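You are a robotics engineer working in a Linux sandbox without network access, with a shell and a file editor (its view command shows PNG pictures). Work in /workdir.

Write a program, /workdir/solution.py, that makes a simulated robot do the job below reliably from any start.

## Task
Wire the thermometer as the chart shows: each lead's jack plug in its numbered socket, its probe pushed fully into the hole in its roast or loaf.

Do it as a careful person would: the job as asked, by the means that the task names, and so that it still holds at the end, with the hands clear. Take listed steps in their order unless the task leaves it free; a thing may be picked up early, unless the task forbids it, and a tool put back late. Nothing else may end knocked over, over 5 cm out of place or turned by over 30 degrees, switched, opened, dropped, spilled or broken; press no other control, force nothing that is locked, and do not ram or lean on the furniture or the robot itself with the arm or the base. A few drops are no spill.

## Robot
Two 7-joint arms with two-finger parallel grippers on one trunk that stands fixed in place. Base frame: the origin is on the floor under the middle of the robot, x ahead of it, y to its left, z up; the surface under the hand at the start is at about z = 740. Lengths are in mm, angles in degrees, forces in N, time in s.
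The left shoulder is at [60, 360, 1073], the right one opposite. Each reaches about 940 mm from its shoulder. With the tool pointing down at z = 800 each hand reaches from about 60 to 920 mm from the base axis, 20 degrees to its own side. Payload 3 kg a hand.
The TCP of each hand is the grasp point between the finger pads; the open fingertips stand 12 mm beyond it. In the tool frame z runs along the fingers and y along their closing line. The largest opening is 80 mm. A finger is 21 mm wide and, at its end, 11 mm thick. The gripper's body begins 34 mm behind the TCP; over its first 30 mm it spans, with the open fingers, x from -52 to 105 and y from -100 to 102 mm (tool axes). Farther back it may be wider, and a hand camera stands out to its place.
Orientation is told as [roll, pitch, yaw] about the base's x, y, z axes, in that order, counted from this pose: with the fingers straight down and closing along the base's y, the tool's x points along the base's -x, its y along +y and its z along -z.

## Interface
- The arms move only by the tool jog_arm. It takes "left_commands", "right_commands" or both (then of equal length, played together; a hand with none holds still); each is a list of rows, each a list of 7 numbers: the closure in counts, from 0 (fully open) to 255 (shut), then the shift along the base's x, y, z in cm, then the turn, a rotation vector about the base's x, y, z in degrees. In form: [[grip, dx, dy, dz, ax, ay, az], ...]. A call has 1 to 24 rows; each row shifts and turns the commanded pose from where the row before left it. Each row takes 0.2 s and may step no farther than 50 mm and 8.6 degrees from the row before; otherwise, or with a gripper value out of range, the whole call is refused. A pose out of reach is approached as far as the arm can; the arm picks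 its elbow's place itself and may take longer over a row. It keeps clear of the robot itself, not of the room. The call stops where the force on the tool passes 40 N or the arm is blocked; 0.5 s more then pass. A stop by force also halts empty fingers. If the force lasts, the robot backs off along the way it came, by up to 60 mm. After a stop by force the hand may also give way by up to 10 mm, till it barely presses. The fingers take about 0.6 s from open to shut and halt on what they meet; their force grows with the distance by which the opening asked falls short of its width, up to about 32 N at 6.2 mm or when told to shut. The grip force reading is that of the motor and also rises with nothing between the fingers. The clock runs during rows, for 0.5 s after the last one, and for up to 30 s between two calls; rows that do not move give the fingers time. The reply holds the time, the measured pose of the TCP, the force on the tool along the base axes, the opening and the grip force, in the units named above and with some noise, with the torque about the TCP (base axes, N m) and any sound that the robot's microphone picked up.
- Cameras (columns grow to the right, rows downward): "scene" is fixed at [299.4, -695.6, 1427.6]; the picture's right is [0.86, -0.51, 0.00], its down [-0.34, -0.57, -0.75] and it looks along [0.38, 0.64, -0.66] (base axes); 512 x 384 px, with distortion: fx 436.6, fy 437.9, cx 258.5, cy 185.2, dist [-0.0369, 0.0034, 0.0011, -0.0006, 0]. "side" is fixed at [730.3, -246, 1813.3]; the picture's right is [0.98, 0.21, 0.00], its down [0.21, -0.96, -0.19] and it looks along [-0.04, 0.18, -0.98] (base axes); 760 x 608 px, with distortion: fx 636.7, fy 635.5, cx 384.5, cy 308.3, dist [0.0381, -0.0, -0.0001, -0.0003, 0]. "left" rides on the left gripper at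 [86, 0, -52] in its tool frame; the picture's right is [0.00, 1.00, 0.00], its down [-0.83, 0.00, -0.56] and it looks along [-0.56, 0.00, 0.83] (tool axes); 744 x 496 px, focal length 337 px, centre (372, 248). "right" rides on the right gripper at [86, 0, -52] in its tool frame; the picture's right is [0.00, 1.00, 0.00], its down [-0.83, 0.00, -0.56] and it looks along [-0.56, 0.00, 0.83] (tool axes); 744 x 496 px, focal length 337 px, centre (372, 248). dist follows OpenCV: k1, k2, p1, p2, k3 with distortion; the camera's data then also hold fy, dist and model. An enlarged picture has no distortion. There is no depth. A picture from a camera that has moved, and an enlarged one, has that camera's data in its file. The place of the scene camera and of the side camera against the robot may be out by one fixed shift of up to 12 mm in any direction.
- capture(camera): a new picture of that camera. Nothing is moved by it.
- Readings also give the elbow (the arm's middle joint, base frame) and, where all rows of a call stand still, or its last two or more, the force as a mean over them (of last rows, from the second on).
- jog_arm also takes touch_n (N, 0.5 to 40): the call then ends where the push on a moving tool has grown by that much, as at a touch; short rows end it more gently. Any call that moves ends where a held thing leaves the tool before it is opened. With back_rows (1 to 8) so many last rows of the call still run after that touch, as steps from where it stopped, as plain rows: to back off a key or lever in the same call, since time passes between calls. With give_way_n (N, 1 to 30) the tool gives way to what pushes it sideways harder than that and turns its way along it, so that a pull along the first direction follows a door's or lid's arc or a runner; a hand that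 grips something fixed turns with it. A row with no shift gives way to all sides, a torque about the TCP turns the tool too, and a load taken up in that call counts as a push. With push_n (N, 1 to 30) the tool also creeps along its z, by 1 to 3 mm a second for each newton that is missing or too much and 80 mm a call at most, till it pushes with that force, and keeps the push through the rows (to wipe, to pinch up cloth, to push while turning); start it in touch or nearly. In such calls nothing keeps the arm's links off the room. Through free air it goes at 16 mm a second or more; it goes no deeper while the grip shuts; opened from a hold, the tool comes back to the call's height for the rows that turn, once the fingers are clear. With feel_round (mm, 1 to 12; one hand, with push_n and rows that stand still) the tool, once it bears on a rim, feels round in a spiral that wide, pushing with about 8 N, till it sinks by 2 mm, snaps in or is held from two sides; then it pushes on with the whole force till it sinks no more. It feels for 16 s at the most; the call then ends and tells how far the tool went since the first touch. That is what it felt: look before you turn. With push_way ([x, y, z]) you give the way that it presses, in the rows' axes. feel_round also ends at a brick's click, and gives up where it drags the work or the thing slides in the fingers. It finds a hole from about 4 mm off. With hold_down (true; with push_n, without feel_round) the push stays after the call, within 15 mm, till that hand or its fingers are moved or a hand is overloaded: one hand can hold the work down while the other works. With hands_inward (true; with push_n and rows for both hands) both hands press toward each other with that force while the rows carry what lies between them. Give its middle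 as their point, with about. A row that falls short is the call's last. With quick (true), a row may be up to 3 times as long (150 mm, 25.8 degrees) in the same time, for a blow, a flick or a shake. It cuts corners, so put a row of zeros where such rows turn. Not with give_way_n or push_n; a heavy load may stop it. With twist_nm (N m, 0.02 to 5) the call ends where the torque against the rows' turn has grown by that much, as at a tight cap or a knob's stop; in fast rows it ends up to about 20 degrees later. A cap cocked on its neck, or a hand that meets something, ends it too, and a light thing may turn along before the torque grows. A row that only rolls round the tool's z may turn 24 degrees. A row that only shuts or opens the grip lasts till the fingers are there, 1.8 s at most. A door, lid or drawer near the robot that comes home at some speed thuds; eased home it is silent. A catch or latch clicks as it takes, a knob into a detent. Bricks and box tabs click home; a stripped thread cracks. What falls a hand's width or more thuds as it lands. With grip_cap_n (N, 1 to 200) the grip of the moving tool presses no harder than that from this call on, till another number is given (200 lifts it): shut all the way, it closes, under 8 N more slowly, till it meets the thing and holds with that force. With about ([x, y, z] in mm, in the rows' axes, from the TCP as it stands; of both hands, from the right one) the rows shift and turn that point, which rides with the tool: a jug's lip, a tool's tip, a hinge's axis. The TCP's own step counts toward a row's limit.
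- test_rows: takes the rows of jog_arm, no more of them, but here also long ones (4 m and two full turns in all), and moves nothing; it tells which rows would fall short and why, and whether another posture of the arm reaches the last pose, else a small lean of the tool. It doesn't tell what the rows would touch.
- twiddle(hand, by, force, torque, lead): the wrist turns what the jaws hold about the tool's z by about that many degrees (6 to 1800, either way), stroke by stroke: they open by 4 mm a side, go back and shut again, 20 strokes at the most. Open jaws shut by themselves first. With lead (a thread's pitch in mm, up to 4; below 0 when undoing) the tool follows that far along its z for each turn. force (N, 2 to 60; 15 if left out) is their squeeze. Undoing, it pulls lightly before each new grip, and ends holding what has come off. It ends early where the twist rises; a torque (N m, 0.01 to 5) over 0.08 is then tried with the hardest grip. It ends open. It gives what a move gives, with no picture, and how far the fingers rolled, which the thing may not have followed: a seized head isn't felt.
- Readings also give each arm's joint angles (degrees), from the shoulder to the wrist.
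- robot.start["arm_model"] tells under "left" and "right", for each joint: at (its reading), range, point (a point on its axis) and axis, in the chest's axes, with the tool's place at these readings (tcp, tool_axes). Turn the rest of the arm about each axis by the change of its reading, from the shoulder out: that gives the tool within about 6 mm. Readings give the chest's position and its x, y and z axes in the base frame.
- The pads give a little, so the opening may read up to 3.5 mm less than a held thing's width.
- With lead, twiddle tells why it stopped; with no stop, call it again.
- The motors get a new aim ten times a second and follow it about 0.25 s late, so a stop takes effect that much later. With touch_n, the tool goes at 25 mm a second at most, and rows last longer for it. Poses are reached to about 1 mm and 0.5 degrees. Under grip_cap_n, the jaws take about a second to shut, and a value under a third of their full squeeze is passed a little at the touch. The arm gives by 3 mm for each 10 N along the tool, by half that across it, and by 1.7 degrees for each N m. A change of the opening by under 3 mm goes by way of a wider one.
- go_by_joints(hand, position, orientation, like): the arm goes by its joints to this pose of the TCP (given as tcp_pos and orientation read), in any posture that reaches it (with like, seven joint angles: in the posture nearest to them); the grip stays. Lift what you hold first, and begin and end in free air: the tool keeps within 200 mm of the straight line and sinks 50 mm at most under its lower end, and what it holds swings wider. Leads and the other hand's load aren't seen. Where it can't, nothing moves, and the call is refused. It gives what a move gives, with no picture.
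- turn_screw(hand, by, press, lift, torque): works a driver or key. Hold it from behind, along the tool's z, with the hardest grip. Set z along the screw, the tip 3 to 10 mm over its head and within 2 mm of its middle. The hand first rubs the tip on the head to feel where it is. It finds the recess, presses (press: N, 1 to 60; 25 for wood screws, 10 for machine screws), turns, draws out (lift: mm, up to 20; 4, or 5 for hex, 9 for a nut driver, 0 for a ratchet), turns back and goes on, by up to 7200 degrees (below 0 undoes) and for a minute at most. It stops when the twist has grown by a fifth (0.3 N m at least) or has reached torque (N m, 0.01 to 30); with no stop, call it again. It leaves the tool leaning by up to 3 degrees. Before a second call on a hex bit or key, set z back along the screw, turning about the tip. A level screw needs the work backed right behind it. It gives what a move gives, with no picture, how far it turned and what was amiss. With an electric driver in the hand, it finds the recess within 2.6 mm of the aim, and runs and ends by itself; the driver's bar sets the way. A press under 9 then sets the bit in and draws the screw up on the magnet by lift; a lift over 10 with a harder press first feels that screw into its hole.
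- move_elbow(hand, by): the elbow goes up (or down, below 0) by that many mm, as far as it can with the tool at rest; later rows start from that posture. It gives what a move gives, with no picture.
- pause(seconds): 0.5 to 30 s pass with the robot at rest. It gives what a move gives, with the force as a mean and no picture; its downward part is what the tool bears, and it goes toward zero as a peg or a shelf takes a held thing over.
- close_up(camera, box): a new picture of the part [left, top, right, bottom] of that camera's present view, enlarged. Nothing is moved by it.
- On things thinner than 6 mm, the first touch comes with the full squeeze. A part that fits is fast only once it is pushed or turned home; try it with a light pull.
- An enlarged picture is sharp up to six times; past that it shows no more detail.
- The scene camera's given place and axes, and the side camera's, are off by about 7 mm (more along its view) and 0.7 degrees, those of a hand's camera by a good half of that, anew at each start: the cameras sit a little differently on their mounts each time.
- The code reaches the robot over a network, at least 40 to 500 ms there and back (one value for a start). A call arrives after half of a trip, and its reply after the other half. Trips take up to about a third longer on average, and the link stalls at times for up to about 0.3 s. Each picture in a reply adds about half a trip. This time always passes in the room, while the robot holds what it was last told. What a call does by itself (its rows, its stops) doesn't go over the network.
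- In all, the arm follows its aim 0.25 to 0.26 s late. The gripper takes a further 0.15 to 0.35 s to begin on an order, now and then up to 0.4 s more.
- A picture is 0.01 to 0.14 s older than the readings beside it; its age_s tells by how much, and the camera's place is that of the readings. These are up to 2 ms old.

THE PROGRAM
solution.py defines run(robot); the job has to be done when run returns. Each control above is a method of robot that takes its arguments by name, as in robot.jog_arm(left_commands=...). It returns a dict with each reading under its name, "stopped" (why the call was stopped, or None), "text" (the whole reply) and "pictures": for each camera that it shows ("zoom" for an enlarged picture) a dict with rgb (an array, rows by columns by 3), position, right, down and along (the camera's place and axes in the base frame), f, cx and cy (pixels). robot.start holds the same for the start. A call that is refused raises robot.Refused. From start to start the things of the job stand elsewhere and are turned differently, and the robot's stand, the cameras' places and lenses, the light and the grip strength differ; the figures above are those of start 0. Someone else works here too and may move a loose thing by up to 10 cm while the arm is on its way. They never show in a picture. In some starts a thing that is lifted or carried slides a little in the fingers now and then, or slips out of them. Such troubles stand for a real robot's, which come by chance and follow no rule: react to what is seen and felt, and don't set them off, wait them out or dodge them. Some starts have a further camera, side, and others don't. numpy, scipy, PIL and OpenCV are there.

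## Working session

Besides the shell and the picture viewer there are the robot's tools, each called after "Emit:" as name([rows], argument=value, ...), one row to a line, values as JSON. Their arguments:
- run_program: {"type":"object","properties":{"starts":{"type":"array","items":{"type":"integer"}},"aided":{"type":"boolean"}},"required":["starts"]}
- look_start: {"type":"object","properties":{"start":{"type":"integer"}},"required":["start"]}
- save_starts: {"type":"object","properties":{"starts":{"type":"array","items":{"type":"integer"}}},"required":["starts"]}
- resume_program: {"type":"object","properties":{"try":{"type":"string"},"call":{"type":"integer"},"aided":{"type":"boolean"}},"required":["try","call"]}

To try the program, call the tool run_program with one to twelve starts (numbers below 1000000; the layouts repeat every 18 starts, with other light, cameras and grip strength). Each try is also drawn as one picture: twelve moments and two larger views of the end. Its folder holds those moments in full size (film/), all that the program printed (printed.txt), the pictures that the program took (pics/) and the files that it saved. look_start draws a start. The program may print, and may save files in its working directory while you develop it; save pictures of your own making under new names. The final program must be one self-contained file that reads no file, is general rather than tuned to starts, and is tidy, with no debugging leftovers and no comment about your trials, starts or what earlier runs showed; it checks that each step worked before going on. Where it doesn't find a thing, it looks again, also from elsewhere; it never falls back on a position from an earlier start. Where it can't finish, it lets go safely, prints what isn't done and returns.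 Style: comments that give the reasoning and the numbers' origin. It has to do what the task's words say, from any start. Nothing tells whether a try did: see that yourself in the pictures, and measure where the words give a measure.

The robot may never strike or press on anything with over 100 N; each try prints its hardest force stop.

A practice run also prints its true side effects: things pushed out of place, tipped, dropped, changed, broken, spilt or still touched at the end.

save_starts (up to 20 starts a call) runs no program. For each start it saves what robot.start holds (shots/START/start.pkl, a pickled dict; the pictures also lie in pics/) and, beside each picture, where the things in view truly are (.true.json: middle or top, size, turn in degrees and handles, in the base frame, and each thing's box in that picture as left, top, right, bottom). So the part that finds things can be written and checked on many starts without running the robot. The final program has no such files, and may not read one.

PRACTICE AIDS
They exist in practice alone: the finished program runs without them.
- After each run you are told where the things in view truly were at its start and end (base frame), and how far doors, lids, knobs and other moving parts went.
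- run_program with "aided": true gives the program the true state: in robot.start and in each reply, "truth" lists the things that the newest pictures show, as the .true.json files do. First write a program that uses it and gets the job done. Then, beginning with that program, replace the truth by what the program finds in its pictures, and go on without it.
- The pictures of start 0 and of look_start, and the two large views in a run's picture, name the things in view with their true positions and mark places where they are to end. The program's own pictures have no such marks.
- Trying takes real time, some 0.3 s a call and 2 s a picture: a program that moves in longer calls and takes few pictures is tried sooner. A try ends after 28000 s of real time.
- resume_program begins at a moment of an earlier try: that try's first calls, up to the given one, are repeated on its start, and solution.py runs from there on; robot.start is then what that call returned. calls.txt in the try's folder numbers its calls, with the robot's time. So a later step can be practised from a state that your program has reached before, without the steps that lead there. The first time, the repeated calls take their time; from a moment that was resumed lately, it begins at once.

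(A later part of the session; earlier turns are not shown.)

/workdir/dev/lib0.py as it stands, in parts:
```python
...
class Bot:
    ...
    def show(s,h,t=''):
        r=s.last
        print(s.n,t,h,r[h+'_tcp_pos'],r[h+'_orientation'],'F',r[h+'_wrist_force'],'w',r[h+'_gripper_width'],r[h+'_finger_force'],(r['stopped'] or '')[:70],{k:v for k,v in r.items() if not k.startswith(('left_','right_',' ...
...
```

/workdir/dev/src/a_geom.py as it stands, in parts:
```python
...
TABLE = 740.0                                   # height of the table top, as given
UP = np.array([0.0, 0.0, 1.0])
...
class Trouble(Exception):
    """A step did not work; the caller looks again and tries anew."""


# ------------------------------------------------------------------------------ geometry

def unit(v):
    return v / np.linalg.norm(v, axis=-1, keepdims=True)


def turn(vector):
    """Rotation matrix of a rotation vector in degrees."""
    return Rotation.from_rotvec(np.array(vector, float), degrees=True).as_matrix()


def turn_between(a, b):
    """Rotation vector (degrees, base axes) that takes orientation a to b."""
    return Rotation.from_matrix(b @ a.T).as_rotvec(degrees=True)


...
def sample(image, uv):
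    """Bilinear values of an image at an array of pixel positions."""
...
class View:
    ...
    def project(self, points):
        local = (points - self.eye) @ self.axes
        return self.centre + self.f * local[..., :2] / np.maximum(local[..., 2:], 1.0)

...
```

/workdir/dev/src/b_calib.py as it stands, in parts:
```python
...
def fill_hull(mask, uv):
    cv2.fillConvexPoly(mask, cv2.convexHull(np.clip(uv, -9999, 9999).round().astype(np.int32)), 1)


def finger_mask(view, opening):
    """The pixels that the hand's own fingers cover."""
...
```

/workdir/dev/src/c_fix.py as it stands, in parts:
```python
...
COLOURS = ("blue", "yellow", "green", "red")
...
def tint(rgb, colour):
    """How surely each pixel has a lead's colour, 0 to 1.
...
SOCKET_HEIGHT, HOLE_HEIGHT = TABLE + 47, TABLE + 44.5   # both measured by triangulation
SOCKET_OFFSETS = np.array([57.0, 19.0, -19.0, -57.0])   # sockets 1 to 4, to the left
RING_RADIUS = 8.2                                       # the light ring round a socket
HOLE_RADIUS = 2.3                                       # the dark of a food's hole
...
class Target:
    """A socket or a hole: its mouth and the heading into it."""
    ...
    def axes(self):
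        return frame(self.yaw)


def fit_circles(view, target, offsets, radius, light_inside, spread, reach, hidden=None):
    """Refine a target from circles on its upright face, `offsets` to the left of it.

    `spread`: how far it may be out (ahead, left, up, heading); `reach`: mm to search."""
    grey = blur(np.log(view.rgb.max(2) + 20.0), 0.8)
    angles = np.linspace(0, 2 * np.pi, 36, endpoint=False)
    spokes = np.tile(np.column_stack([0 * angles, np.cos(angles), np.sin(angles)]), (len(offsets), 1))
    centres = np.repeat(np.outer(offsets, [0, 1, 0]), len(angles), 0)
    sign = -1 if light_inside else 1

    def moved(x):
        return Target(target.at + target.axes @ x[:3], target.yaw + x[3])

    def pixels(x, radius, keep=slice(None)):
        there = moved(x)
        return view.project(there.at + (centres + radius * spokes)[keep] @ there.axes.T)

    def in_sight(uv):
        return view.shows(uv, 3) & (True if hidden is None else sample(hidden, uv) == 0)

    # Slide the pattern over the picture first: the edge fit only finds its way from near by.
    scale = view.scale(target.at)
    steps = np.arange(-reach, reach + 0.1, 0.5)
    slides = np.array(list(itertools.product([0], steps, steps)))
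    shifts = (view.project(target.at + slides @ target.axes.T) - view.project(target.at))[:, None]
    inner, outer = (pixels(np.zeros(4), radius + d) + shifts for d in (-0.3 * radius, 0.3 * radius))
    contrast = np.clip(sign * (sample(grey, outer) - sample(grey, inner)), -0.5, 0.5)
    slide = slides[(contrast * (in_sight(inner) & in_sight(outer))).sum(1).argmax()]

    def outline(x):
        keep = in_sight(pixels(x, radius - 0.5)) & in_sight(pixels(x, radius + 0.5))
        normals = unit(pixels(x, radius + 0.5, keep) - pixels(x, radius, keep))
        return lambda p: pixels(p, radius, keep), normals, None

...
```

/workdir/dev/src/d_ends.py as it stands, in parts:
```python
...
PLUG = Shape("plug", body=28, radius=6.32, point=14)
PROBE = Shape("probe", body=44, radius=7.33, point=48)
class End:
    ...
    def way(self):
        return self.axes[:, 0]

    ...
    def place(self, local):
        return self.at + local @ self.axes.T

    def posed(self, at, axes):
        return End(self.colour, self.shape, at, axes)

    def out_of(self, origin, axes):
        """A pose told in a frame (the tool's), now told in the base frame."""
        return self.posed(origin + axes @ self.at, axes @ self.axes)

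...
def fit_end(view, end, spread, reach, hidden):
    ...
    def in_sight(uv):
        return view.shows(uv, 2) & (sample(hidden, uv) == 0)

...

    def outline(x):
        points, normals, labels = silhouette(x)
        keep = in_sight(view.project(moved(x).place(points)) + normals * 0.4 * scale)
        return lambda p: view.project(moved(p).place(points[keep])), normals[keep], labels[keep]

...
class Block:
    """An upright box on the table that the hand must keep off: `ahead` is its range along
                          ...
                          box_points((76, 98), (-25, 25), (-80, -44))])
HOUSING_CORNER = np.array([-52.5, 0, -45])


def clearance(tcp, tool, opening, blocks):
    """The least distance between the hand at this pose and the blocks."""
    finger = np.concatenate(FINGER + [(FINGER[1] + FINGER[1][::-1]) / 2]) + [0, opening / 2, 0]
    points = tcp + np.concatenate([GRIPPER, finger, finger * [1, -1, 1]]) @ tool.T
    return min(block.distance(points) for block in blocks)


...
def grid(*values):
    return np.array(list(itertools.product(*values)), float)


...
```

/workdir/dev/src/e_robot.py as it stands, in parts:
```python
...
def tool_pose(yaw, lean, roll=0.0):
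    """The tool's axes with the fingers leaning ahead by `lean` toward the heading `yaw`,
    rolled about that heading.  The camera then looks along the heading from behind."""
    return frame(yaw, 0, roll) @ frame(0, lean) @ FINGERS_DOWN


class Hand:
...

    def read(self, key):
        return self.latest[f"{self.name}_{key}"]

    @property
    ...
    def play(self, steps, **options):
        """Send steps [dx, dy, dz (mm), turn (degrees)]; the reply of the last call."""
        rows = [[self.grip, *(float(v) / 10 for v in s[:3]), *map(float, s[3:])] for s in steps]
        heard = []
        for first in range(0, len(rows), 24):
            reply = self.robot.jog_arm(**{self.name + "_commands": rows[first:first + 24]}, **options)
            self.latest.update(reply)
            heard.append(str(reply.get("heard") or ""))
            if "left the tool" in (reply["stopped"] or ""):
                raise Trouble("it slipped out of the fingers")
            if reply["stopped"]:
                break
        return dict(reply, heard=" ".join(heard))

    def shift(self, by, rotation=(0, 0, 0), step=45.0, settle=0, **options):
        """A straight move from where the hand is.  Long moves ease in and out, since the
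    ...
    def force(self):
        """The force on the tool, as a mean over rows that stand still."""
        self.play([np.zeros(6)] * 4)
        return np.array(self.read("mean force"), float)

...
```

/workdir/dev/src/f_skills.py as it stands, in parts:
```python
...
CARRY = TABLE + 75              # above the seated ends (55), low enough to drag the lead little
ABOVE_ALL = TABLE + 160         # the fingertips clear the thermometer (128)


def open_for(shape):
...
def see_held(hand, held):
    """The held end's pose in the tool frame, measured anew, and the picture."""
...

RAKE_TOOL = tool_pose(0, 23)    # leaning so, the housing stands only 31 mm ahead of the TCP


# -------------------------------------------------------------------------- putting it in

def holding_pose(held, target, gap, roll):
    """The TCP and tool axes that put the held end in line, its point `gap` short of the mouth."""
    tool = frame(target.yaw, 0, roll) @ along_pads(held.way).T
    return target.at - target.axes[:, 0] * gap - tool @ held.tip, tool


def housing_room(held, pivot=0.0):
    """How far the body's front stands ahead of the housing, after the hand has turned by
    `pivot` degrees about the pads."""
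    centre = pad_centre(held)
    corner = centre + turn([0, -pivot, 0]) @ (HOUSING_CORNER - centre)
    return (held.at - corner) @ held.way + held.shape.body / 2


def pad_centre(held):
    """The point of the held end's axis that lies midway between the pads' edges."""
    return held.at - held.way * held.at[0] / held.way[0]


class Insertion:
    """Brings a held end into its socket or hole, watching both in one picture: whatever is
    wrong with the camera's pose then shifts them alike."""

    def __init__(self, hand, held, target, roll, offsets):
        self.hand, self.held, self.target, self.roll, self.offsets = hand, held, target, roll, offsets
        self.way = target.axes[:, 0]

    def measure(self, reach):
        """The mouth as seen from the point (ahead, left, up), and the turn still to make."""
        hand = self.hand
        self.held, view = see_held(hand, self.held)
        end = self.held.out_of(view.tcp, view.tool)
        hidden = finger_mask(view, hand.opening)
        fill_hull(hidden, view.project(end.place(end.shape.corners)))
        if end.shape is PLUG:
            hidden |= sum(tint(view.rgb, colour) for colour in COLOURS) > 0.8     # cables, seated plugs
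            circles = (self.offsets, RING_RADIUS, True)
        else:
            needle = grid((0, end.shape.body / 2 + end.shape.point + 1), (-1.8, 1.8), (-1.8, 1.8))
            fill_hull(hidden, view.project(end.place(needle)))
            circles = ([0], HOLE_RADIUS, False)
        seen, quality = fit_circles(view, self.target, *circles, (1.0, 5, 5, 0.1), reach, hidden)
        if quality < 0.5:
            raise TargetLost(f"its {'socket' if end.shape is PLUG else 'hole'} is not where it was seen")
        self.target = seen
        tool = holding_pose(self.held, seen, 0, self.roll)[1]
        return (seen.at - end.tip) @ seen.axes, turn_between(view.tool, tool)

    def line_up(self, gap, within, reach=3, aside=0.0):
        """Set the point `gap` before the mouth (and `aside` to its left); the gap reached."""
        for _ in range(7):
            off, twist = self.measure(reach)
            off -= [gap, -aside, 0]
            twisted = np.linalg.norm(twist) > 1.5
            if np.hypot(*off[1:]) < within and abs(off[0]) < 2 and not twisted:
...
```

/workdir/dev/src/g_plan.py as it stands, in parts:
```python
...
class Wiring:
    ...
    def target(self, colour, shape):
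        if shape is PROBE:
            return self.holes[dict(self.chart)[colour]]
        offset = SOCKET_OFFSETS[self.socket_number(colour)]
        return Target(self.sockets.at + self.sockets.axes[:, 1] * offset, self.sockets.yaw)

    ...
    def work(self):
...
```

View /workdir/view/a.png

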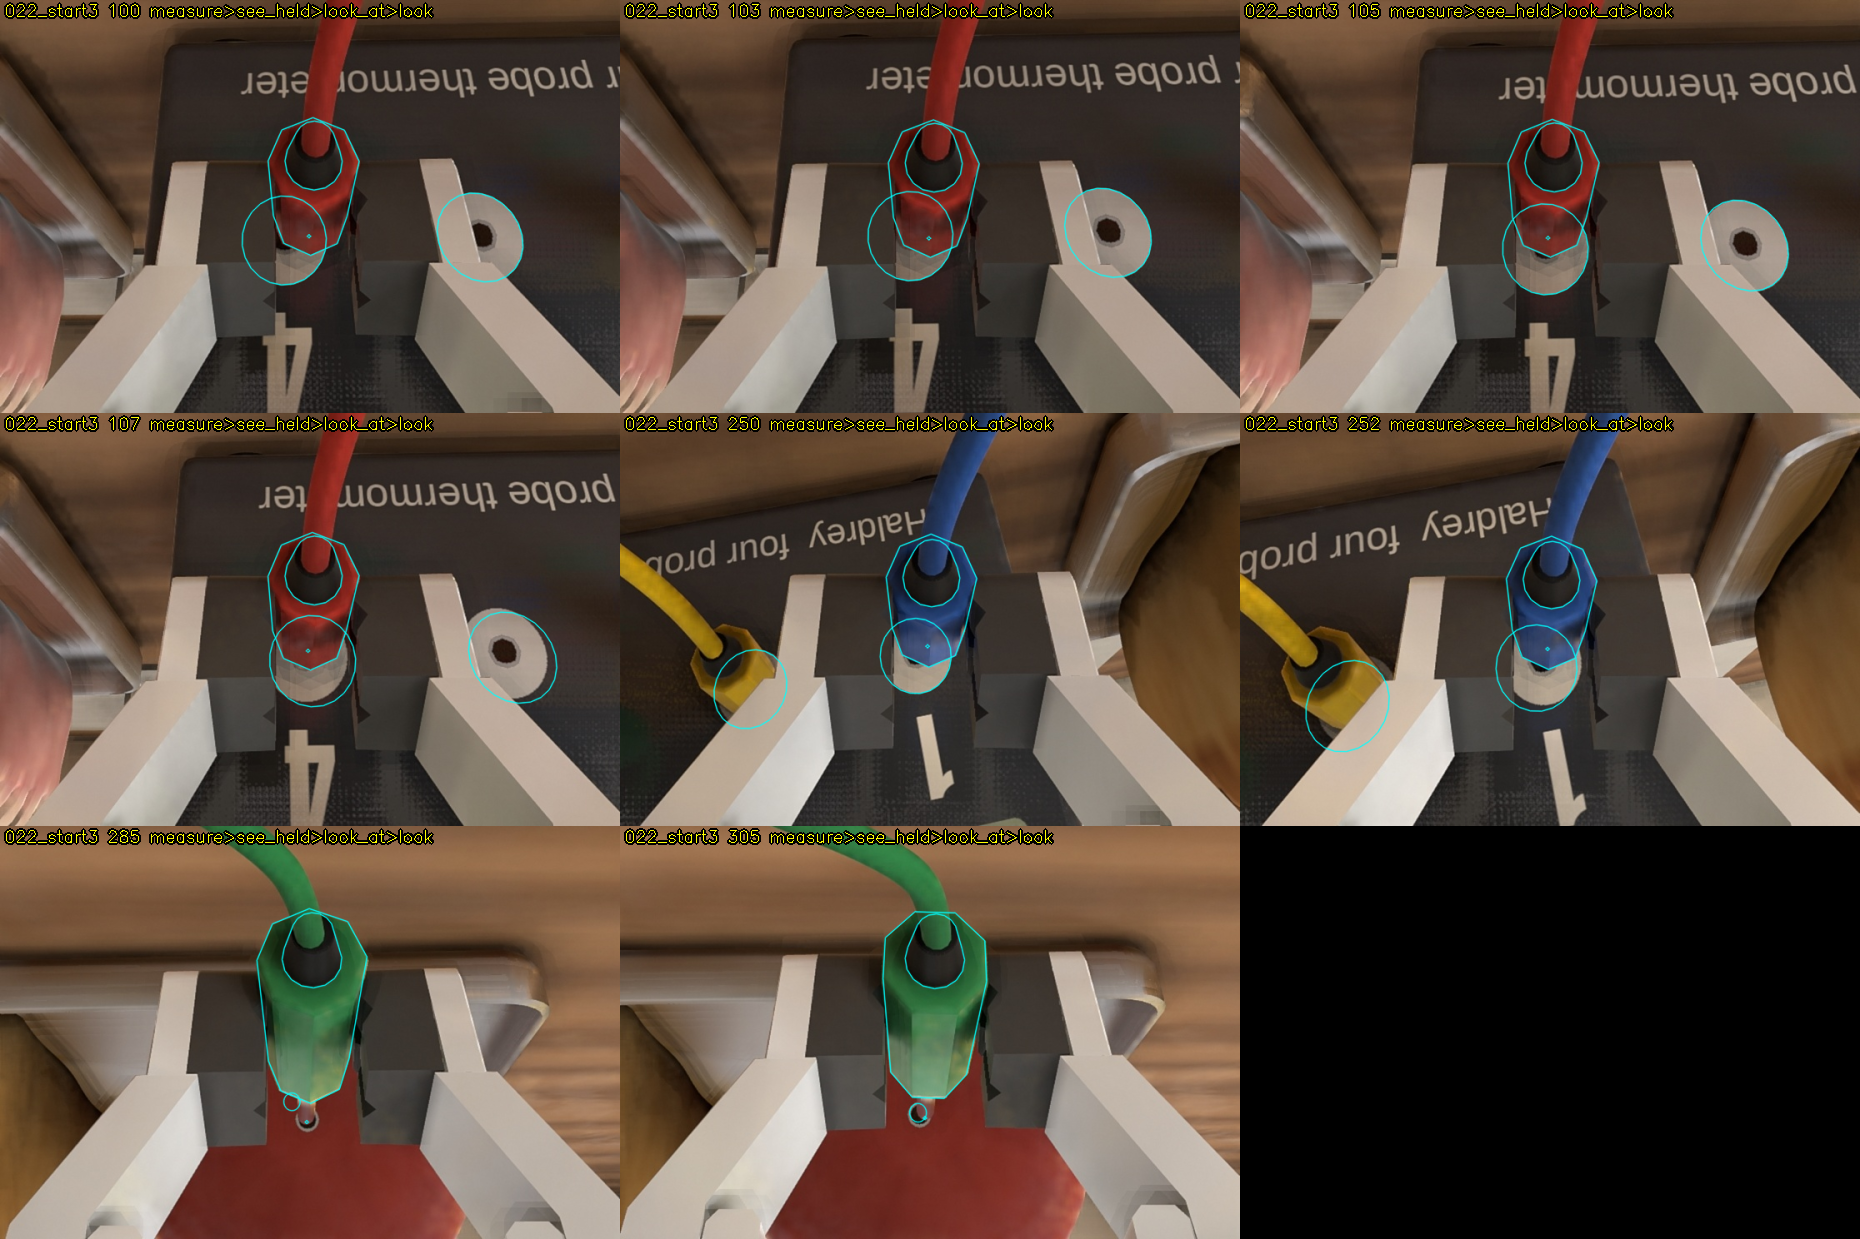

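```bash
cd /workdir && cut -c1-230 runs/022_start3/log.txt | awk -F'[][]' '($2>=100 && $2<=108) || ($2>=278 && $2<=286)'
```

```text
[100]   fit red plug [729.  -44.7 787.4] yaw 0.0 up -0.1 q 0.91 tool [-4.3  0.  14.6] lean 20.0 err [-1.  -1.7 -1.6] 90
[100]   circ [762.2 -49.5 786.6] yaw 0.2 q 1.00
[100]   off [ 5.2 -4.7 -0.8] twist [-0.2 -0.1  0.2]
[101] plug_in>feel>shift>play l 18 g 255 [12.2  0.   0. ] [0. 0. 0.] {'touch_n': 2.5} -> [727.0, -43.5, 801.0] [0.1, -19.9, -0.7] F [-0.9, -0.7, 1.3] w 11.0 stopped in row 10 (left hand): the force on the tool changed  T [738.0, -
[102] seat>plug_in>shift>play l 2 g 255 [-3. -0.  0.] [0. 0. 0.]  -> [723.5, -43.8, 801.9] [0.1, -20.0, -0.7] F [0.4, -0.2, -0.9] w 11.0   T [735.0, -44.0, 790.0] 90
[103]   fit red plug [732.3 -44.  787.7] yaw 0.0 up -0.1 q 0.93 tool [-4.6  0.1 14.8] lean 20.0 err [ 0.3  0.  -1.3] 90
[103]   circ [763.2 -47.5 786.2] yaw 0.2 q 1.00
[103]   off [ 3.  -3.5 -1.5] twist [-0.2 -0.1  0.2]
[104] plug_in>line_up>shift>play l 4 g 255 [ 0.  -3.5 -1.5] [0. 0. 0.] {'touch_n': 4} -> [724.2, -46.8, 798.9] [0.1, -19.9, -0.7] F [-0.05, -0.08, -0.17] w 11.0   T [735.0, -47.0, 787.0] 90
[105]   fit red plug [730.8 -47.  785.2] yaw -0.2 up -0.2 q 0.91 tool [-4.1 -0.  14.5] lean 20.1 err [-1.2 -0.  -1.8] 90
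[105]   circ [762.6 -47.6 786. ] yaw 0.2 q 1.00
[105]   off [ 3.8 -0.5  0.8] twist [-0.3 -0.2  0.4]
[106] plug_in>line_up>shift>play l 3 g 255 [ 0.  -0.5  0.8] [0. 0. 0.] {'touch_n': 4} -> [722.5, -46.0, 800.1] [0.1, -20.0, -0.7] F [-0.34, -0.2, -0.27] w 11.0   T [735.0, -47.0, 788.0] 90
[107]   fit red plug [731.7 -46.6 788. ] yaw -0.3 up -0.1 q 0.91 tool [-4.2 -0.  14.6] lean 20.1 err [-0.3  0.3  0. ] 90
[107]   circ [762.8 -45.9 788.8] yaw 0.2 q 0.09
[107] PRINT red plug: its socket is not where it was seen
[108] withdraw>open_to>play l 2 g 191 [0. 0. 0.] [0. 0. 0.]  -> [722.5, -46.0, 800.0] [0.1, -20.0, -0.7] F [0.12, 0.15, -0.11] w 20.0   T [740.0, -47.0, 747.0] 90
[278] seat>pick>shift>play l 1 g 188 [0.  0.  3.5] [0. 0. 0.]  -> [622.5, 300.8, 758.0] [-0.2, -16.1, 131.7] F [0.3, 0.2, 0.3] w 20.7   T [603.0, 325.0, 747.0] 90
[279] seat>pick>open_to>play l 2 g 255 [0. 0. 0.] [0. 0. 0.]  -> [622.8, 301.2, 758.2] [-0.2, -16.1, 131.7] F [-0.14, -0.09, -0.01] w 12.8   T [602.0, 324.0, 747.0] 90
[280] seat>pick>shift>play l 7 g 255 [ 0.   0.  56.8] [0. 0. 0.]  -> [622.2, 301.4, 814.6] [-0.2, -16.1, 131.7] F [-0.6, 0.7, 0.2] w 12.8   T [602.0, 324.0, 804.0] 90
[281]   fit green probe [613.5 310.9 800.4] yaw 132.6 up 0.6 q 0.85 tool [-8.6  0.2 14.8] lean 15.6 err [ 3.2  1.2 -3.3] 90
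[282] seat>go>shift>play l 1 g 255 [-9.6  0.   0.4] [0. 0. 0.]  -> [612.8, 301.0, 815.3] [-0.4, -16.1, 131.9] F [-0.2, -0.4, 0.0] w 12.8   T [593.0, 323.0, 804.0] 90
[283] seat>go>shift>play l 22 g 255 [-0.1 33.3 -0.3] [  -0.    1. -129.]  -> [612.1, 333.7, 815.2] [0.1, -15.7, 2.5] F [0.2, 0.1, -0.4] w 12.8   T [642.0, 335.0, 805.0] 89
[284] seat>go>shift>play l 4 g 255 [ 18.5   1.7 -10.8] [-0.  0.  0.]  -> [629.8, 334.9, 805.1] [0.1, -15.7, 2.5] F [-0.4, 0.2, 0.7] w 12.8   T [659.0, 337.0, 793.0] 89
[285]   fit green probe [640.2 335.3 792.3] yaw 3.5 up -0.4 q 0.87 tool [-7.7  0.1 14.2] lean 16.0 err [ 0.1 -0.5 -1.8] 89
[285]   circ [742.8 338.  779.4] yaw 3.5 q 0.00
[285] PRINT green probe: its hole is not where it was seen
[286] withdraw>open_to>play l 2 g 191 [0. 0. 0.] [0. 0. 0.]  -> [630.0, 334.9, 805.1] [0.1, -15.7, 2.5] F [0.07, -0.23, -0.13] w 19.8   T [664.0, 357.0, 748.0] 90
```

```bash
cd /workdir && grep -n -E "CHOOSE|PRINT" runs/022_start3/log.txt | cut -c1-140 | head -40; cut -c1-250 runs/022_start3/log.txt | awk -F'[][]' '($2>=195 && $2<=232)' | grep -v "LOOSE" | cut -c1-235
```

```text
18:[17] CHOOSE yellow plug None False
99:[76] CHOOSE red plug None False
144:[107] PRINT red plug: its socket is not where it was seen
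149:[112] CHOOSE yellow probe None False
210:[159] CHOOSE green plug (array([ 695.7, -210.8,  755. ]), np.float64(33.32000000000005)) False
221:[170] CHOOSE green plug None True
289:[222] CHOOSE blue plug (array([655.9, 246.1, 755. ]), np.float64(73.32000000000005)) False
300:[233] CHOOSE blue plug None False
323:[252] PRINT blue plug: its socket is not where it was seen
328:[257] CHOOSE green probe (array([697.3, 331.2, 755. ]), np.float64(70.33000000000004)) True
339:[268] CHOOSE green probe None True
358:[285] PRINT green probe: its hole is not where it was seen
363:[290] CHOOSE green probe None True
383:[305] PRINT green probe: its hole is not where it was seen
388:[310] CHOOSE red plug (array([723.4, -18.6, 755. ]), np.float64(69.54564267250475)) False
391:[312] PRINT red plug: the hand met something on its way
396:[317] CHOOSE blue plug (array([685.9,  99.8, 755. ]), np.float64(53.32000000000005)) True
407:[328] CHOOSE blue plug (array([651.9, 115.5, 755. ]), np.float64(25.32000000000005)) True
418:[339] CHOOSE blue plug None False
435:[354] PRINT blue plug: its socket is not where it was seen
440:[359] CHOOSE blue plug None True
471:[382] PRINT blue plug: its socket is not where it was seen
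476:[387] CHOOSE green probe None True
493:[402] PRINT green probe: its hole is not where it was seen
498:[407] CHOOSE red plug (array([724.6, -15.1, 755. ]), np.float64(82.04727939791269)) False
501:[409] PRINT red plug: the hand met something on its way
506:[414] CHOOSE blue plug None True
526:[430] PRINT blue plug: its socket is not where it was seen
531:[435] CHOOSE green probe None True
549:[451] PRINT green probe: its hole is not where it was seen
554:[456] CHOOSE red plug (array([725. , -14.5, 755. ]), np.float64(86.63310797724193)) False
557:[458] PRINT red plug: the hand met something on its way
562:[463] CHOOSE blue plug None True
580:[479] PRINT blue plug: its socket is not where it was seen
585:[484] CHOOSE green probe None True
603:[499] PRINT green probe: its hole is not where it was seen
608:[504] CHOOSE red plug (array([725.8, -14.1, 755. ]), np.float64(86.33275537010104)) False
611:[506] PRINT red plug: the hand met something on its way
616:[511] CHOOSE green probe None True
633:[526] PRINT green probe: its hole is not where it was seen
[195] plug_in>line_up>shift>play r 7 g 255 [ 0.4 -0.   0.4] [-0. -2. -1.] {'touch_n': 4} -> [720.9, -8.8, 800.1] [21.1, -19.2, -7.9] F [-0.23, -0.22, 0.01] w 10.9   T [731.0, -5.0, 788.0] 89
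[196]   fit green plug [729.   -3.4 786.2] yaw -0.0 up -0.2 q 0.92 tool [-3.2  0.  16.1] lean 21.0 err [ 1.   1.6 -1.9] 89
[196]   circ [763.3  -7.6 786.8] yaw 0.1 q 0.93
[196]   off [ 6.3 -4.2  0.7] twist [ 0.  -0.2  0.1]
[197] plug_in>feel>shift>play r 19 g 255 [13.3  0.   0. ] [0. 0. 0.] {'touch_n': 2.5} -> [727.2, -8.9, 799.2] [21.1, -19.2, -7.9] F [0.4, 0.4, -0.5] w 10.9 stopped in row 13 (right hand): the force on the tool change  T [738.0, -5.0, 7
[198] seat>plug_in>shift>play r 2 g 255 [-3. -0.  0.] [0. 0. 0.]  -> [726.3, -9.6, 800.5] [21.1, -19.2, -7.9] F [-0.3, -0.7, -0.1] w 10.9   T [736.0, -5.0, 789.0] 89
[199]   fit green plug [734.2  -2.7 787.2] yaw 0.1 up -0.3 q 0.84 tool [-3.3  0.1 16.2] lean 21.0 err [ 1.2  2.3 -1.9] 89
[199]   circ [763.9  -7.2 786.6] yaw 0.1 q 0.95
[199]   off [ 1.7 -4.6 -0.5] twist [ 0.1 -0.3 -0. ]
[200] plug_in>line_up>shift>play r 5 g 255 [-1.3 -4.6 -0.5] [0. 0. 0.] {'touch_n': 4} -> [724.6, -13.1, 800.0] [21.1, -19.2, -7.9] F [-0.03, -0.28, 0.03] w 10.9   T [734.0, -9.0, 787.0] 89
[201]   fit green plug [732.2  -9.4 786.2] yaw -0.2 up -0.4 q 0.93 tool [-3.3 -0.  16.2] lean 21.0 err [ 1.2 -0.4 -0.8] 89
[201]   circ [763.2  -9.  786.9] yaw 0.1 q 1.00
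[201]   off [3.  0.5 0.9] twist [ 0.1 -0.4  0.3]
[202] plug_in>line_up>shift>play r 3 g 255 [-0.   0.5  0.9] [0. 0. 0.] {'touch_n': 4} -> [724.1, -14.8, 799.8] [21.1, -19.2, -7.9] F [0.06, 0.4, 0.3] w 10.9   T [734.0, -9.0, 789.0] 89
[203]   fit green plug [732.4  -8.8 787.7] yaw -0.2 up -0.5 q 0.93 tool [-3.3 -0.  16.2] lean 21.1 err [ 1.4  1.2 -0.3] 89
[203]   circ [763.3  -8.4 787.4] yaw 0.1 q 1.00
[203]   off [ 2.9  0.5 -0.1] twist [ 0.1 -0.5  0.3]
[204] plug_in>feel>shift>play r 18 g 255 [12.1  0.   0. ] [0. 0. 0.] {'touch_n': 2.5} -> [730.4, -12.8, 802.5] [21.1, -19.2, -7.9] F [-0.1, 0.9, -0.4] w 10.9 stopped in row 11 (right hand): the force on the tool change  T [740.0, -9.0,
[205] seat>plug_in>play r 4 g 255 [0. 0. 0.] [0. 0. 0.] {'grip_cap_n': 2} -> [730.4, -12.8, 802.5] [21.1, -19.2, -7.9] F [-0.06, 0.15, -0.08] w 11.7   T [740.0, -9.0, 788.0] 89
[206] seat>plug_in>play r 14 g 255 [0. 0. 0.] [ -0. -11.  -4.] {'about': [5.3, 4.7, -13.2]} -> [728.2, -12.6, 799.3] [23.3, -30.3, -12.9] F [-0.26, -0.17, -0.34] w 11.7   T [740.0, -8.0, 787.0] 91
[207] seat>plug_in>play r 4 g 255 [0. 0. 0.] [0. 0. 0.] {'grip_cap_n': 200} -> [728.2, -12.6, 799.3] [23.3, -30.3, -12.9] F [-0.06, 0.23, 0.08] w 11.0   T [740.0, -8.0, 787.0] 91
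[208] seat>plug_in>push_home>play r 8 g 255 [2. 0. 0.] [0. 0. 0.]  -> [728.7, -12.8, 799.4] [23.3, -30.2, -12.8] F [-1.15, 1.19, -0.18] w 11.0   T [741.0, -9.0, 787.0] 91
[209] seat>plug_in>push_home>play r 8 g 255 [2. 0. 0.] [0. 0. 0.]  -> [730.2, -13.1, 799.7] [23.3, -30.2, -12.8] F [-2.31, 1.2, 0.12] w 11.0   T [742.0, -9.0, 787.0] 91
[210] seat>plug_in>push_home>play r 8 g 255 [2. 0. 0.] [0. 0. 0.]  -> [731.9, -13.7, 800.2] [23.3, -30.2, -12.8] F [-2.68, 0.6, 0.29] w 11.0   T [746.0, -9.0, 787.0] 91
[211] seat>plug_in>push_home>play r 8 g 255 [2. 0. 0.] [0. 0. 0.]  -> [732.4, -13.7, 800.2] [23.3, -30.2, -12.8] F [-3.52, -0.08, 0.76] w 11.0   T [746.0, -9.0, 788.0] 91
[212] seat>plug_in>push_home>play r 8 g 255 [2. 0. 0.] [0. 0. 0.]  -> [734.9, -13.6, 800.8] [23.1, -30.0, -12.7] F [-6.6, -0.14, 1.04] w 11.0   T [748.0, -9.0, 788.0] 91
[213] seat>plug_in>push_home>play r 8 g 255 [2. 0. 0.] [0. 0. 0.]  -> [737.1, -13.5, 799.4] [23.2, -30.0, -12.7] F [-7.81, 0.47, 2.6] w 11.0   T [749.0, -9.0, 787.0] 92
[214] plug_in>push_home>shift>play r 1 g 255 [-0.   0.1  0.9] [0. 0. 0.]  -> [737.5, -13.5, 799.6] [23.1, -29.8, -12.7] F [-6.9, 1.3, -0.1] w 11.0   T [750.0, -9.0, 787.0] 92
[215] seat>plug_in>push_home>play r 8 g 255 [2. 0. 0.] [0. 0. 0.]  -> [738.1, -13.2, 800.6] [23.1, -30.1, -12.7] F [-7.47, -1.29, -0.07] w 11.0  snap T [751.0, -9.0, 787.0] 92
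[216] plug_in>push_home>shift>play r 2 g 255 [0.8 0.  0. ] [0. 0. 0.]  -> [738.3, -13.2, 800.8] [23.1, -30.0, -12.6] F [-7.5, -0.7, -1.2] w 11.0   T [751.0, -9.0, 787.0] 92
[217] seat>open_to>play r 2 g 188 [0. 0. 0.] [0. 0. 0.]  -> [738.3, -13.3, 800.9] [23.1, -30.0, -12.5] F [-0.12, 0.07, 0.06] w 21.0   T [751.0, -9.0, 788.0] 90
[218] seat>shift>play r 5 g 188 [-20.  -0.  40.] [0. 0. 0.]  -> [720.6, -13.3, 842.3] [23.3, -30.6, -12.8] F [0.6, -0.4, 0.7] w 21.0   T [751.0, -9.0, 788.0] 90
[219] withdraw>shift>play r 5 g 188 [-10.    0.   57.7] [0. 0. 0.]  -> [712.7, -12.9, 899.4] [23.4, -30.6, -12.8] F [-0.1, 0.3, -0.2] w 21.0   T [751.0, -9.0, 788.0] 90
[220] aim_camera>go>shift>play r 10 g 0 [ -69.4 -256.8  101.9] [-19.  44.   8.]  -> [643.4, -269.3, 1001.7] [-0.4, 12.2, 0.0] F [0.3, -0.4, -0.1] w 79.7   T [751.0, -9.0, 788.0] 90
[222] CHOOSE blue plug (array([655.9, 246.1, 755. ]), np.float64(73.32000000000005)) False
[223] rake>go>shift>play l 7 g 250 [  12.7  -44.  -101.7] [ -0. -35.  -0.]  -> [656.8, 246.0, 899.3] [-0.4, -23.0, 0.2] F [-0.4, -0.3, 0.9] w 1.8   T [640.0, 248.0, 746.0] 90
[224] lower>go>shift>play l 24 g 250 [  -0.8    0.1 -115.1] [0. 0. 0.] {'touch_n': 6} -> [655.8, 244.8, 784.1] [0.1, -23.3, 0.0] F [0.1, 0.0, 0.7] w 1.8   T [640.0, 248.0, 746.0] 90
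[225] lower>go>shift>play l 6 g 250 [ -0.1   0.  -13.2] [0. 0. 0.] {'touch_n': 6} -> [656.4, 245.8, 773.7] [0.1, -23.3, 0.0] F [0.33, 0.53, -0.27] w 1.8   T [640.0, 248.0, 746.0] 90
[226] rake>touch_down>shift>play l 18 g 250 [  0.   0. -21.] [0. 0. 0.] {'touch_n': 3} -> [655.2, 245.2, 755.5] [0.1, -23.3, 0.0] F [0.8, 0.0, -0.1] w 1.8 stopped in row 16 (left hand): the force on the tool changed  T [640.0, 248.0, 7
[227] rake>shift>play l 19 g 250 [-73.3   0.    0. ] [0. 0. 0.] {'push_n': 2, 'push_way': [0, 0, -1]} -> [582.4, 245.2, 755.6] [0.0, -23.3, 0.1] F [4.3, 1.4, 3.3] w 1.7   T [569.0, 233.0, 746.0] 90
[228] rake>shift>play l 5 g 250 [ 4.  0. 30.] [0. 0. 0.]  -> [585.3, 244.3, 783.6] [0.1, -23.3, 0.0] F [-0.5, 0.5, 0.0] w 1.8   T [568.0, 233.0, 746.0] 90
[229] withdraw>open_to>play l 2 g 191 [0. 0. 0.] [0. 0. 0.]  -> [585.4, 244.3, 783.7] [0.1, -23.3, 0.0] F [0.05, 0.08, -0.02] w 19.6   T [568.0, 233.0, 746.0] 90
[230] withdraw>shift>play l 7 g 191 [-10.    0.  116.3] [0. 0. 0.]  -> [575.6, 244.0, 902.2] [0.1, -23.3, 0.0] F [-0.7, -0.2, 0.4] w 19.6   T [568.0, 233.0, 746.0] 90
[231] aim_camera>go>shift>play l 8 g 0 [67.7 46.3 99.1] [-0. 35. -0.]  -> [644.3, 291.1, 1001.0] [-0.1, 12.0, 0.0] F [-0.1, -0.2, -0.1] w 79.5   T [568.0, 233.0, 746.0] 90
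```

```bash
cd /workdir && python3 - <<'EOF'
import re
p='dev/src/c_fix.py'; s=open(p).read()
old=s[s.index("    inner, outer = (pixels(np.zeros(4), radius + d)"):s.index("    def outline(x):\n        keep = in_sight(pixels(x, radius - 0.5))")]
new='''    score = -0.05 * np.linalg.norm(slides, axis=1)
    for band in (0.6, 0.3 * radius):
        inner, outer = (pixels(np.zeros(4), radius + d) + shifts for d in (-band, band))
        contrast = np.clip(sign * (sample(grey, outer) - sample(grey, inner)), -0.5, 0.5)
        score += (contrast * (in_sight(inner) & in_sight(outer))).sum(1)
    slide = slides[score.argmax()]

'''
s=s.replace(old,new)
s=s.replace("angles = np.linspace(0, 2 * np.pi, 36, endpoint=False)\n    spokes","angles = np.linspace(0, 2 * np.pi, 60, endpoint=False)\n    spokes")
open(p,'w').write(s)

p='dev/src/a_geom.py'; s=open(p).read()
s=s.replace('''    """A step did not work; the caller looks again and tries anew."""
''','''    """A step did not work; the caller looks again and tries anew."""


class TargetLost(Trouble):
    """A socket or hole is not where it was, and has to be looked for anew."""
''')
open(p,'w').write(s)

p='dev/src/d_ends.py'; s=open(p).read()
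s=s.replace("HOUSING_CORNER = np.array([-52.5, 0, -45])\n","")
open(p,'w').write(s)

p='dev/src/f_skills.py'; s=open(p).read()
s=s.replace('''

RAKE_TOOL = tool_pose(0, 23)    # leaning so, the housing stands only 31 mm ahead of the TCP
''','''''')
s=s.replace('''ABOVE_ALL = TABLE + 160         # the fingertips clear the thermometer (128)
''','''ABOVE_ALL = TABLE + 160         # the fingertips clear the thermometer (128)
RAKE_TOOL = tool_pose(0, 23)    # leaning so, the housing stands only 31 mm ahead of the TCP
''')
i=s.index("def housing_room(")
s=s[:i]+'''def pad_centre(held):
    """The point of the held end's axis that lies midway between the pads' edges."""
    return held.at - held.way * held.at[0] / held.way[0]


def tipped(held, angle):
    """The held end after the hand has leant back by `angle` about the pads."""
    centre, rotation = pad_centre(held), turn([0, angle, 0])
    return held.posed(centre + rotation @ (held.at - centre), rotation @ held.axes)


class Insertion:
    """Brings a held end into its socket or hole, watching both in one picture: whatever is
    wrong with the camera's pose then shifts them alike."""

    def __init__(self, hand, held, target, roll, offsets):
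        self.hand, self.held, self.target, self.roll, self.offsets = hand, held, target, roll, offsets
        self.way = target.axes[:, 0]
        self.rest = hand.force()

    def depth(self):
        return self.hand.tcp @ self.way

    def measure(self, reach):
        """The mouth as seen from the point (ahead, left, up) and the turn still to make,
        or None if the mouth does not show."""
        hand = self.hand
        self.held, view = see_held(hand, self.held)
        end = self.held.out_of(view.tcp, view.tool)
        hidden = finger_mask(view, hand.opening)
        fill_hull(hidden, view.project(end.place(end.shape.corners)))
        if end.shape is PLUG:
            hidden |= sum(tint(view.rgb, colour) for colour in COLOURS) > 0.8     # cables, seated plugs
            circles = (self.offsets, RING_RADIUS, True)
        else:
            bare = min(end.shape.body / 2 + end.shape.point, (self.target.at - end.at) @ self.way)
            fill_hull(hidden, view.project(end.place(grid((0, bare), (-1.8, 1.8), (-1.5, 1.5)))))
            circles = ([0], HOLE_RADIUS, False)
        seen, quality = fit_circles(view, self.target, *circles, (0.5, 5, 5, 0.1), reach, hidden)
        if quality < 0.5:
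            return None
        self.target = seen
        tool = holding_pose(self.held, seen, 0, self.roll)[1]
        return (seen.at - end.tip) @ seen.axes, turn_between(view.tool, tool)

    def line_up(self, gap, below, within, reach=3):
        """Set the point `gap` before the mouth and `below` it; the gap reached."""
        misses = 0
        for _ in range(9):
            seen = self.measure(reach)
            if seen is None:        # the end itself may cover it: look over it from lower down
                misses, reach = misses + 1, 14
                if misses > 2:
                    raise TargetLost("its place is not where it was seen")
                self.hand.shift(-3 * (self.way + UP), step=2, settle=2, touch_n=4)
                continue
            off, twist = seen[0] - [gap, 0, below], seen[1]
            twisted = np.linalg.norm(twist) > 1.5
            if np.hypot(*off[1:]) < within and abs(off[0]) < 2 and not twisted:
                return gap + off[0]
            off[0] *= abs(off[0]) > 1
            twist *= twisted
            lever = self.hand.tool @ self.held.tip
            self.hand.shift(self.target.axes @ off + lever - turn(twist) @ lever, twist,
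                            step=2, settle=2, touch_n=4)
            within *= 1.15          # the joints' play may keep it hunting
        raise Trouble("it could not be lined up")

    def feel(self, distance):
        """Creep ahead; whether something was touched.  The stop comes 0.25 s late and the arm
        gives 1 mm for 2.3 N: at 3.5 mm a second the push stays under the 7 N that would
        slide the thermometer."""
        return bool(self.hand.shift(self.way * distance, step=0.7, touch_n=2.5)["stopped"])

    def touching_face(self):
        """The point is on the face: take its depth over into the target, and return the hand's."""
        tip = self.hand.tcp + self.hand.tool @ self.held.tip
        self.target = Target(self.target.at + self.way * ((tip - self.target.at) @ self.way), self.target.yaw)
        return self.depth()

    def make_room(self, top):
        """The hand's housing may meet the face (which reaches up to `top`) before the end is
        home.  Then, with the point holding the end in line, the grip is eased and the hand
        leans back about the pads."""
        hand, face = self.hand, [Block("face", self.target, (0, 50), 60, top)]

        def room(angle):
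            pose = holding_pose(tipped(self.held, angle), self.target, -self.held.shape.point, self.roll)
            return clearance(*pose, hand.opening, face)

        angle = next((a for a in range(0, 31, 2) if room(a) > 5), None)
        if angle is None:
            raise Trouble("it is held too near its point")
        if angle:
            about = hand.tool @ pad_centre(self.held)
            try:
                hand.play([np.zeros(6)] * 4, grip_cap_n=2)
                hand.play([np.r_[0, 0, 0, -hand.tool[:, 1]]] * angle + [np.zeros(6)] * 2, about=about.tolist())
            finally:
                hand.play([np.zeros(6)] * 4, grip_cap_n=200)
            self.held = tipped(self.held, angle)

    def push_home(self, travel, stride):
        """Push on till the snap is heard, for `travel` at most.  Between strides the hand
        gives way to side loads, which would add friction and slide the work."""
        hand, start, shoved = self.hand, self.depth(), 0
        while self.depth() - start < travel and shoved < 16:
            reply = hand.play([np.r_[self.way * stride / 4, 0, 0, 0]] * 4 + [np.zeros(6)] * 4)
            load = np.array(hand.read("mean force", "wrist_force")) - self.rest
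            side = load - self.way * (load @ self.way)
            if "snap" not in reply["heard"] and np.linalg.norm(side) > 1.5:
                reply = hand.shift(np.clip(side / 3, -1, 1), settle=1)
            if "snap" in reply["heard"]:
                return
            if load @ self.way < -14 or reply["stopped"]:
                break
            shoved += stride * (load @ self.way < -7.5)     # from there on a tin or the thermometer slides
        raise Trouble("it did not snap home")

    def plug_in(self):
        hand = self.hand
        # The pin hides behind the body and depth shows poorly from behind, so the face is
        # felt first, on the ring under the mouth.
        self.line_up(14, 4.5, 3, reach=12)
        if not self.feel(self.line_up(7, 4.5, 1.5) + 9):
            raise TargetLost("the thermometer's face was not met")
        face = self.touching_face()
        hand.shift(-3 * self.way, settle=1)
        self.line_up(3, 0, 0.9)
        self.feel(face + 9 - self.depth())
        # The joints' play shifts the pin by a mm or so at each reversal, as much as the mouth
        # forgives.  After a miss it stays on the ring and is slid over into the mouth.
        for _ in range(6):
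            if self.depth() > face + 2.5:
                break
            seen = self.measure(4)
            if seen is None:
                raise Trouble("the socket does not show")
            across = self.target.axes[:, 1:] @ seen[0][1:]
            hand.shift(across + 0.6 * unit(across), step=0.4, settle=3, push_n=2, push_way=self.way.tolist())
            self.feel(max(1, face + 9 - self.depth()))
        else:
            raise Trouble("the pin did not find the socket")
        entered = self.depth() - face
        self.make_room(THERMOMETER_TOP)
        self.push_home(PLUG.point - entered + 9, 2)

    def probe_in(self):
        hand = self.hand
        self.line_up(18, 3, 2, reach=12)
        for _ in range(4):
            gap = self.line_up(7, 0, 0.8)
            face = self.depth() + gap
            # The needle slides in with about 1 N; beside the hole it meets the face at once.
            met = hand.shift(self.way * (gap + 16), step=1.0, touch_n=3)["stopped"]
            if not met or self.depth() > face + 8:
                # Had it pushed the food along instead, the hole would show beside it.
                seen = self.measure(5)
                if seen is None or np.hypot(*seen[0][1:]) < 2.5:
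                    break
            self.touching_face()
            hand.shift(-10 * self.way, step=4, settle=1)
        else:
            raise Trouble("the needle did not find the hole")
        entered = self.depth() - face
        self.make_room(FOOD_TOP)
        # The food may slide up to 20 mm, till it meets the back of its tin.
        self.push_home(PROBE.point - entered + 26, 5)
'''
open(p,'w').write(s)

p='dev/src/c_fix.py'; s=open(p).read()
s=s.replace("SOCKET_OFFSETS = np.array","THERMOMETER_TOP, FOOD_TOP = TABLE + 128, TABLE + 105    # likewise; no food is taller\nSOCKET_OFFSETS = np.array",1)
open(p,'w').write(s)

p='dev/src/e_robot.py'; s=open(p).read()
s=s.replace('''    def read(self, key):
        return self.latest[f"{self.name}_{key}"]
''','''    def read(self, *keys):
        """The first of these readings that the last reply gave."""
        return next(self.latest[f"{self.name}_{key}"] for key in keys if f"{self.name}_{key}" in self.latest)
''')
s=s.replace('''            self.latest.update(reply)
''','''            self.latest.pop(f"{self.name}_mean force", None)
            self.latest.update(reply)
''')
s=s.replace('''np.array(self.read("mean force"), float)''','''np.array(self.read("mean force", "wrist_force"), float)''')
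open(p,'w').write(s)
EOF
grep -n "mean force" runs/022_start3/calls.txt | head -2; sed -n 1,3p runs/022_start3/calls.txt | cut -c1-200; ls runs/022_start3 | head; cat runs/022_start3/printed.txt | tail -5
```

```text
1 0.2 s close_up
2 0.9 s close_up
3 3.2 s jog_arm
calls.txt
film
film.png
log.txt
pics
pics.pkl
printed.txt
solution.py
[533] red plug: the hand met something on its way
[577] blue plug: its socket is not where it was seen
[600] blue plug: its socket is not where it was seen
[621] green probe: its hole is not where it was seen
[624] Not done: blue plug, blue probe, green probe, red plug, red probe
```

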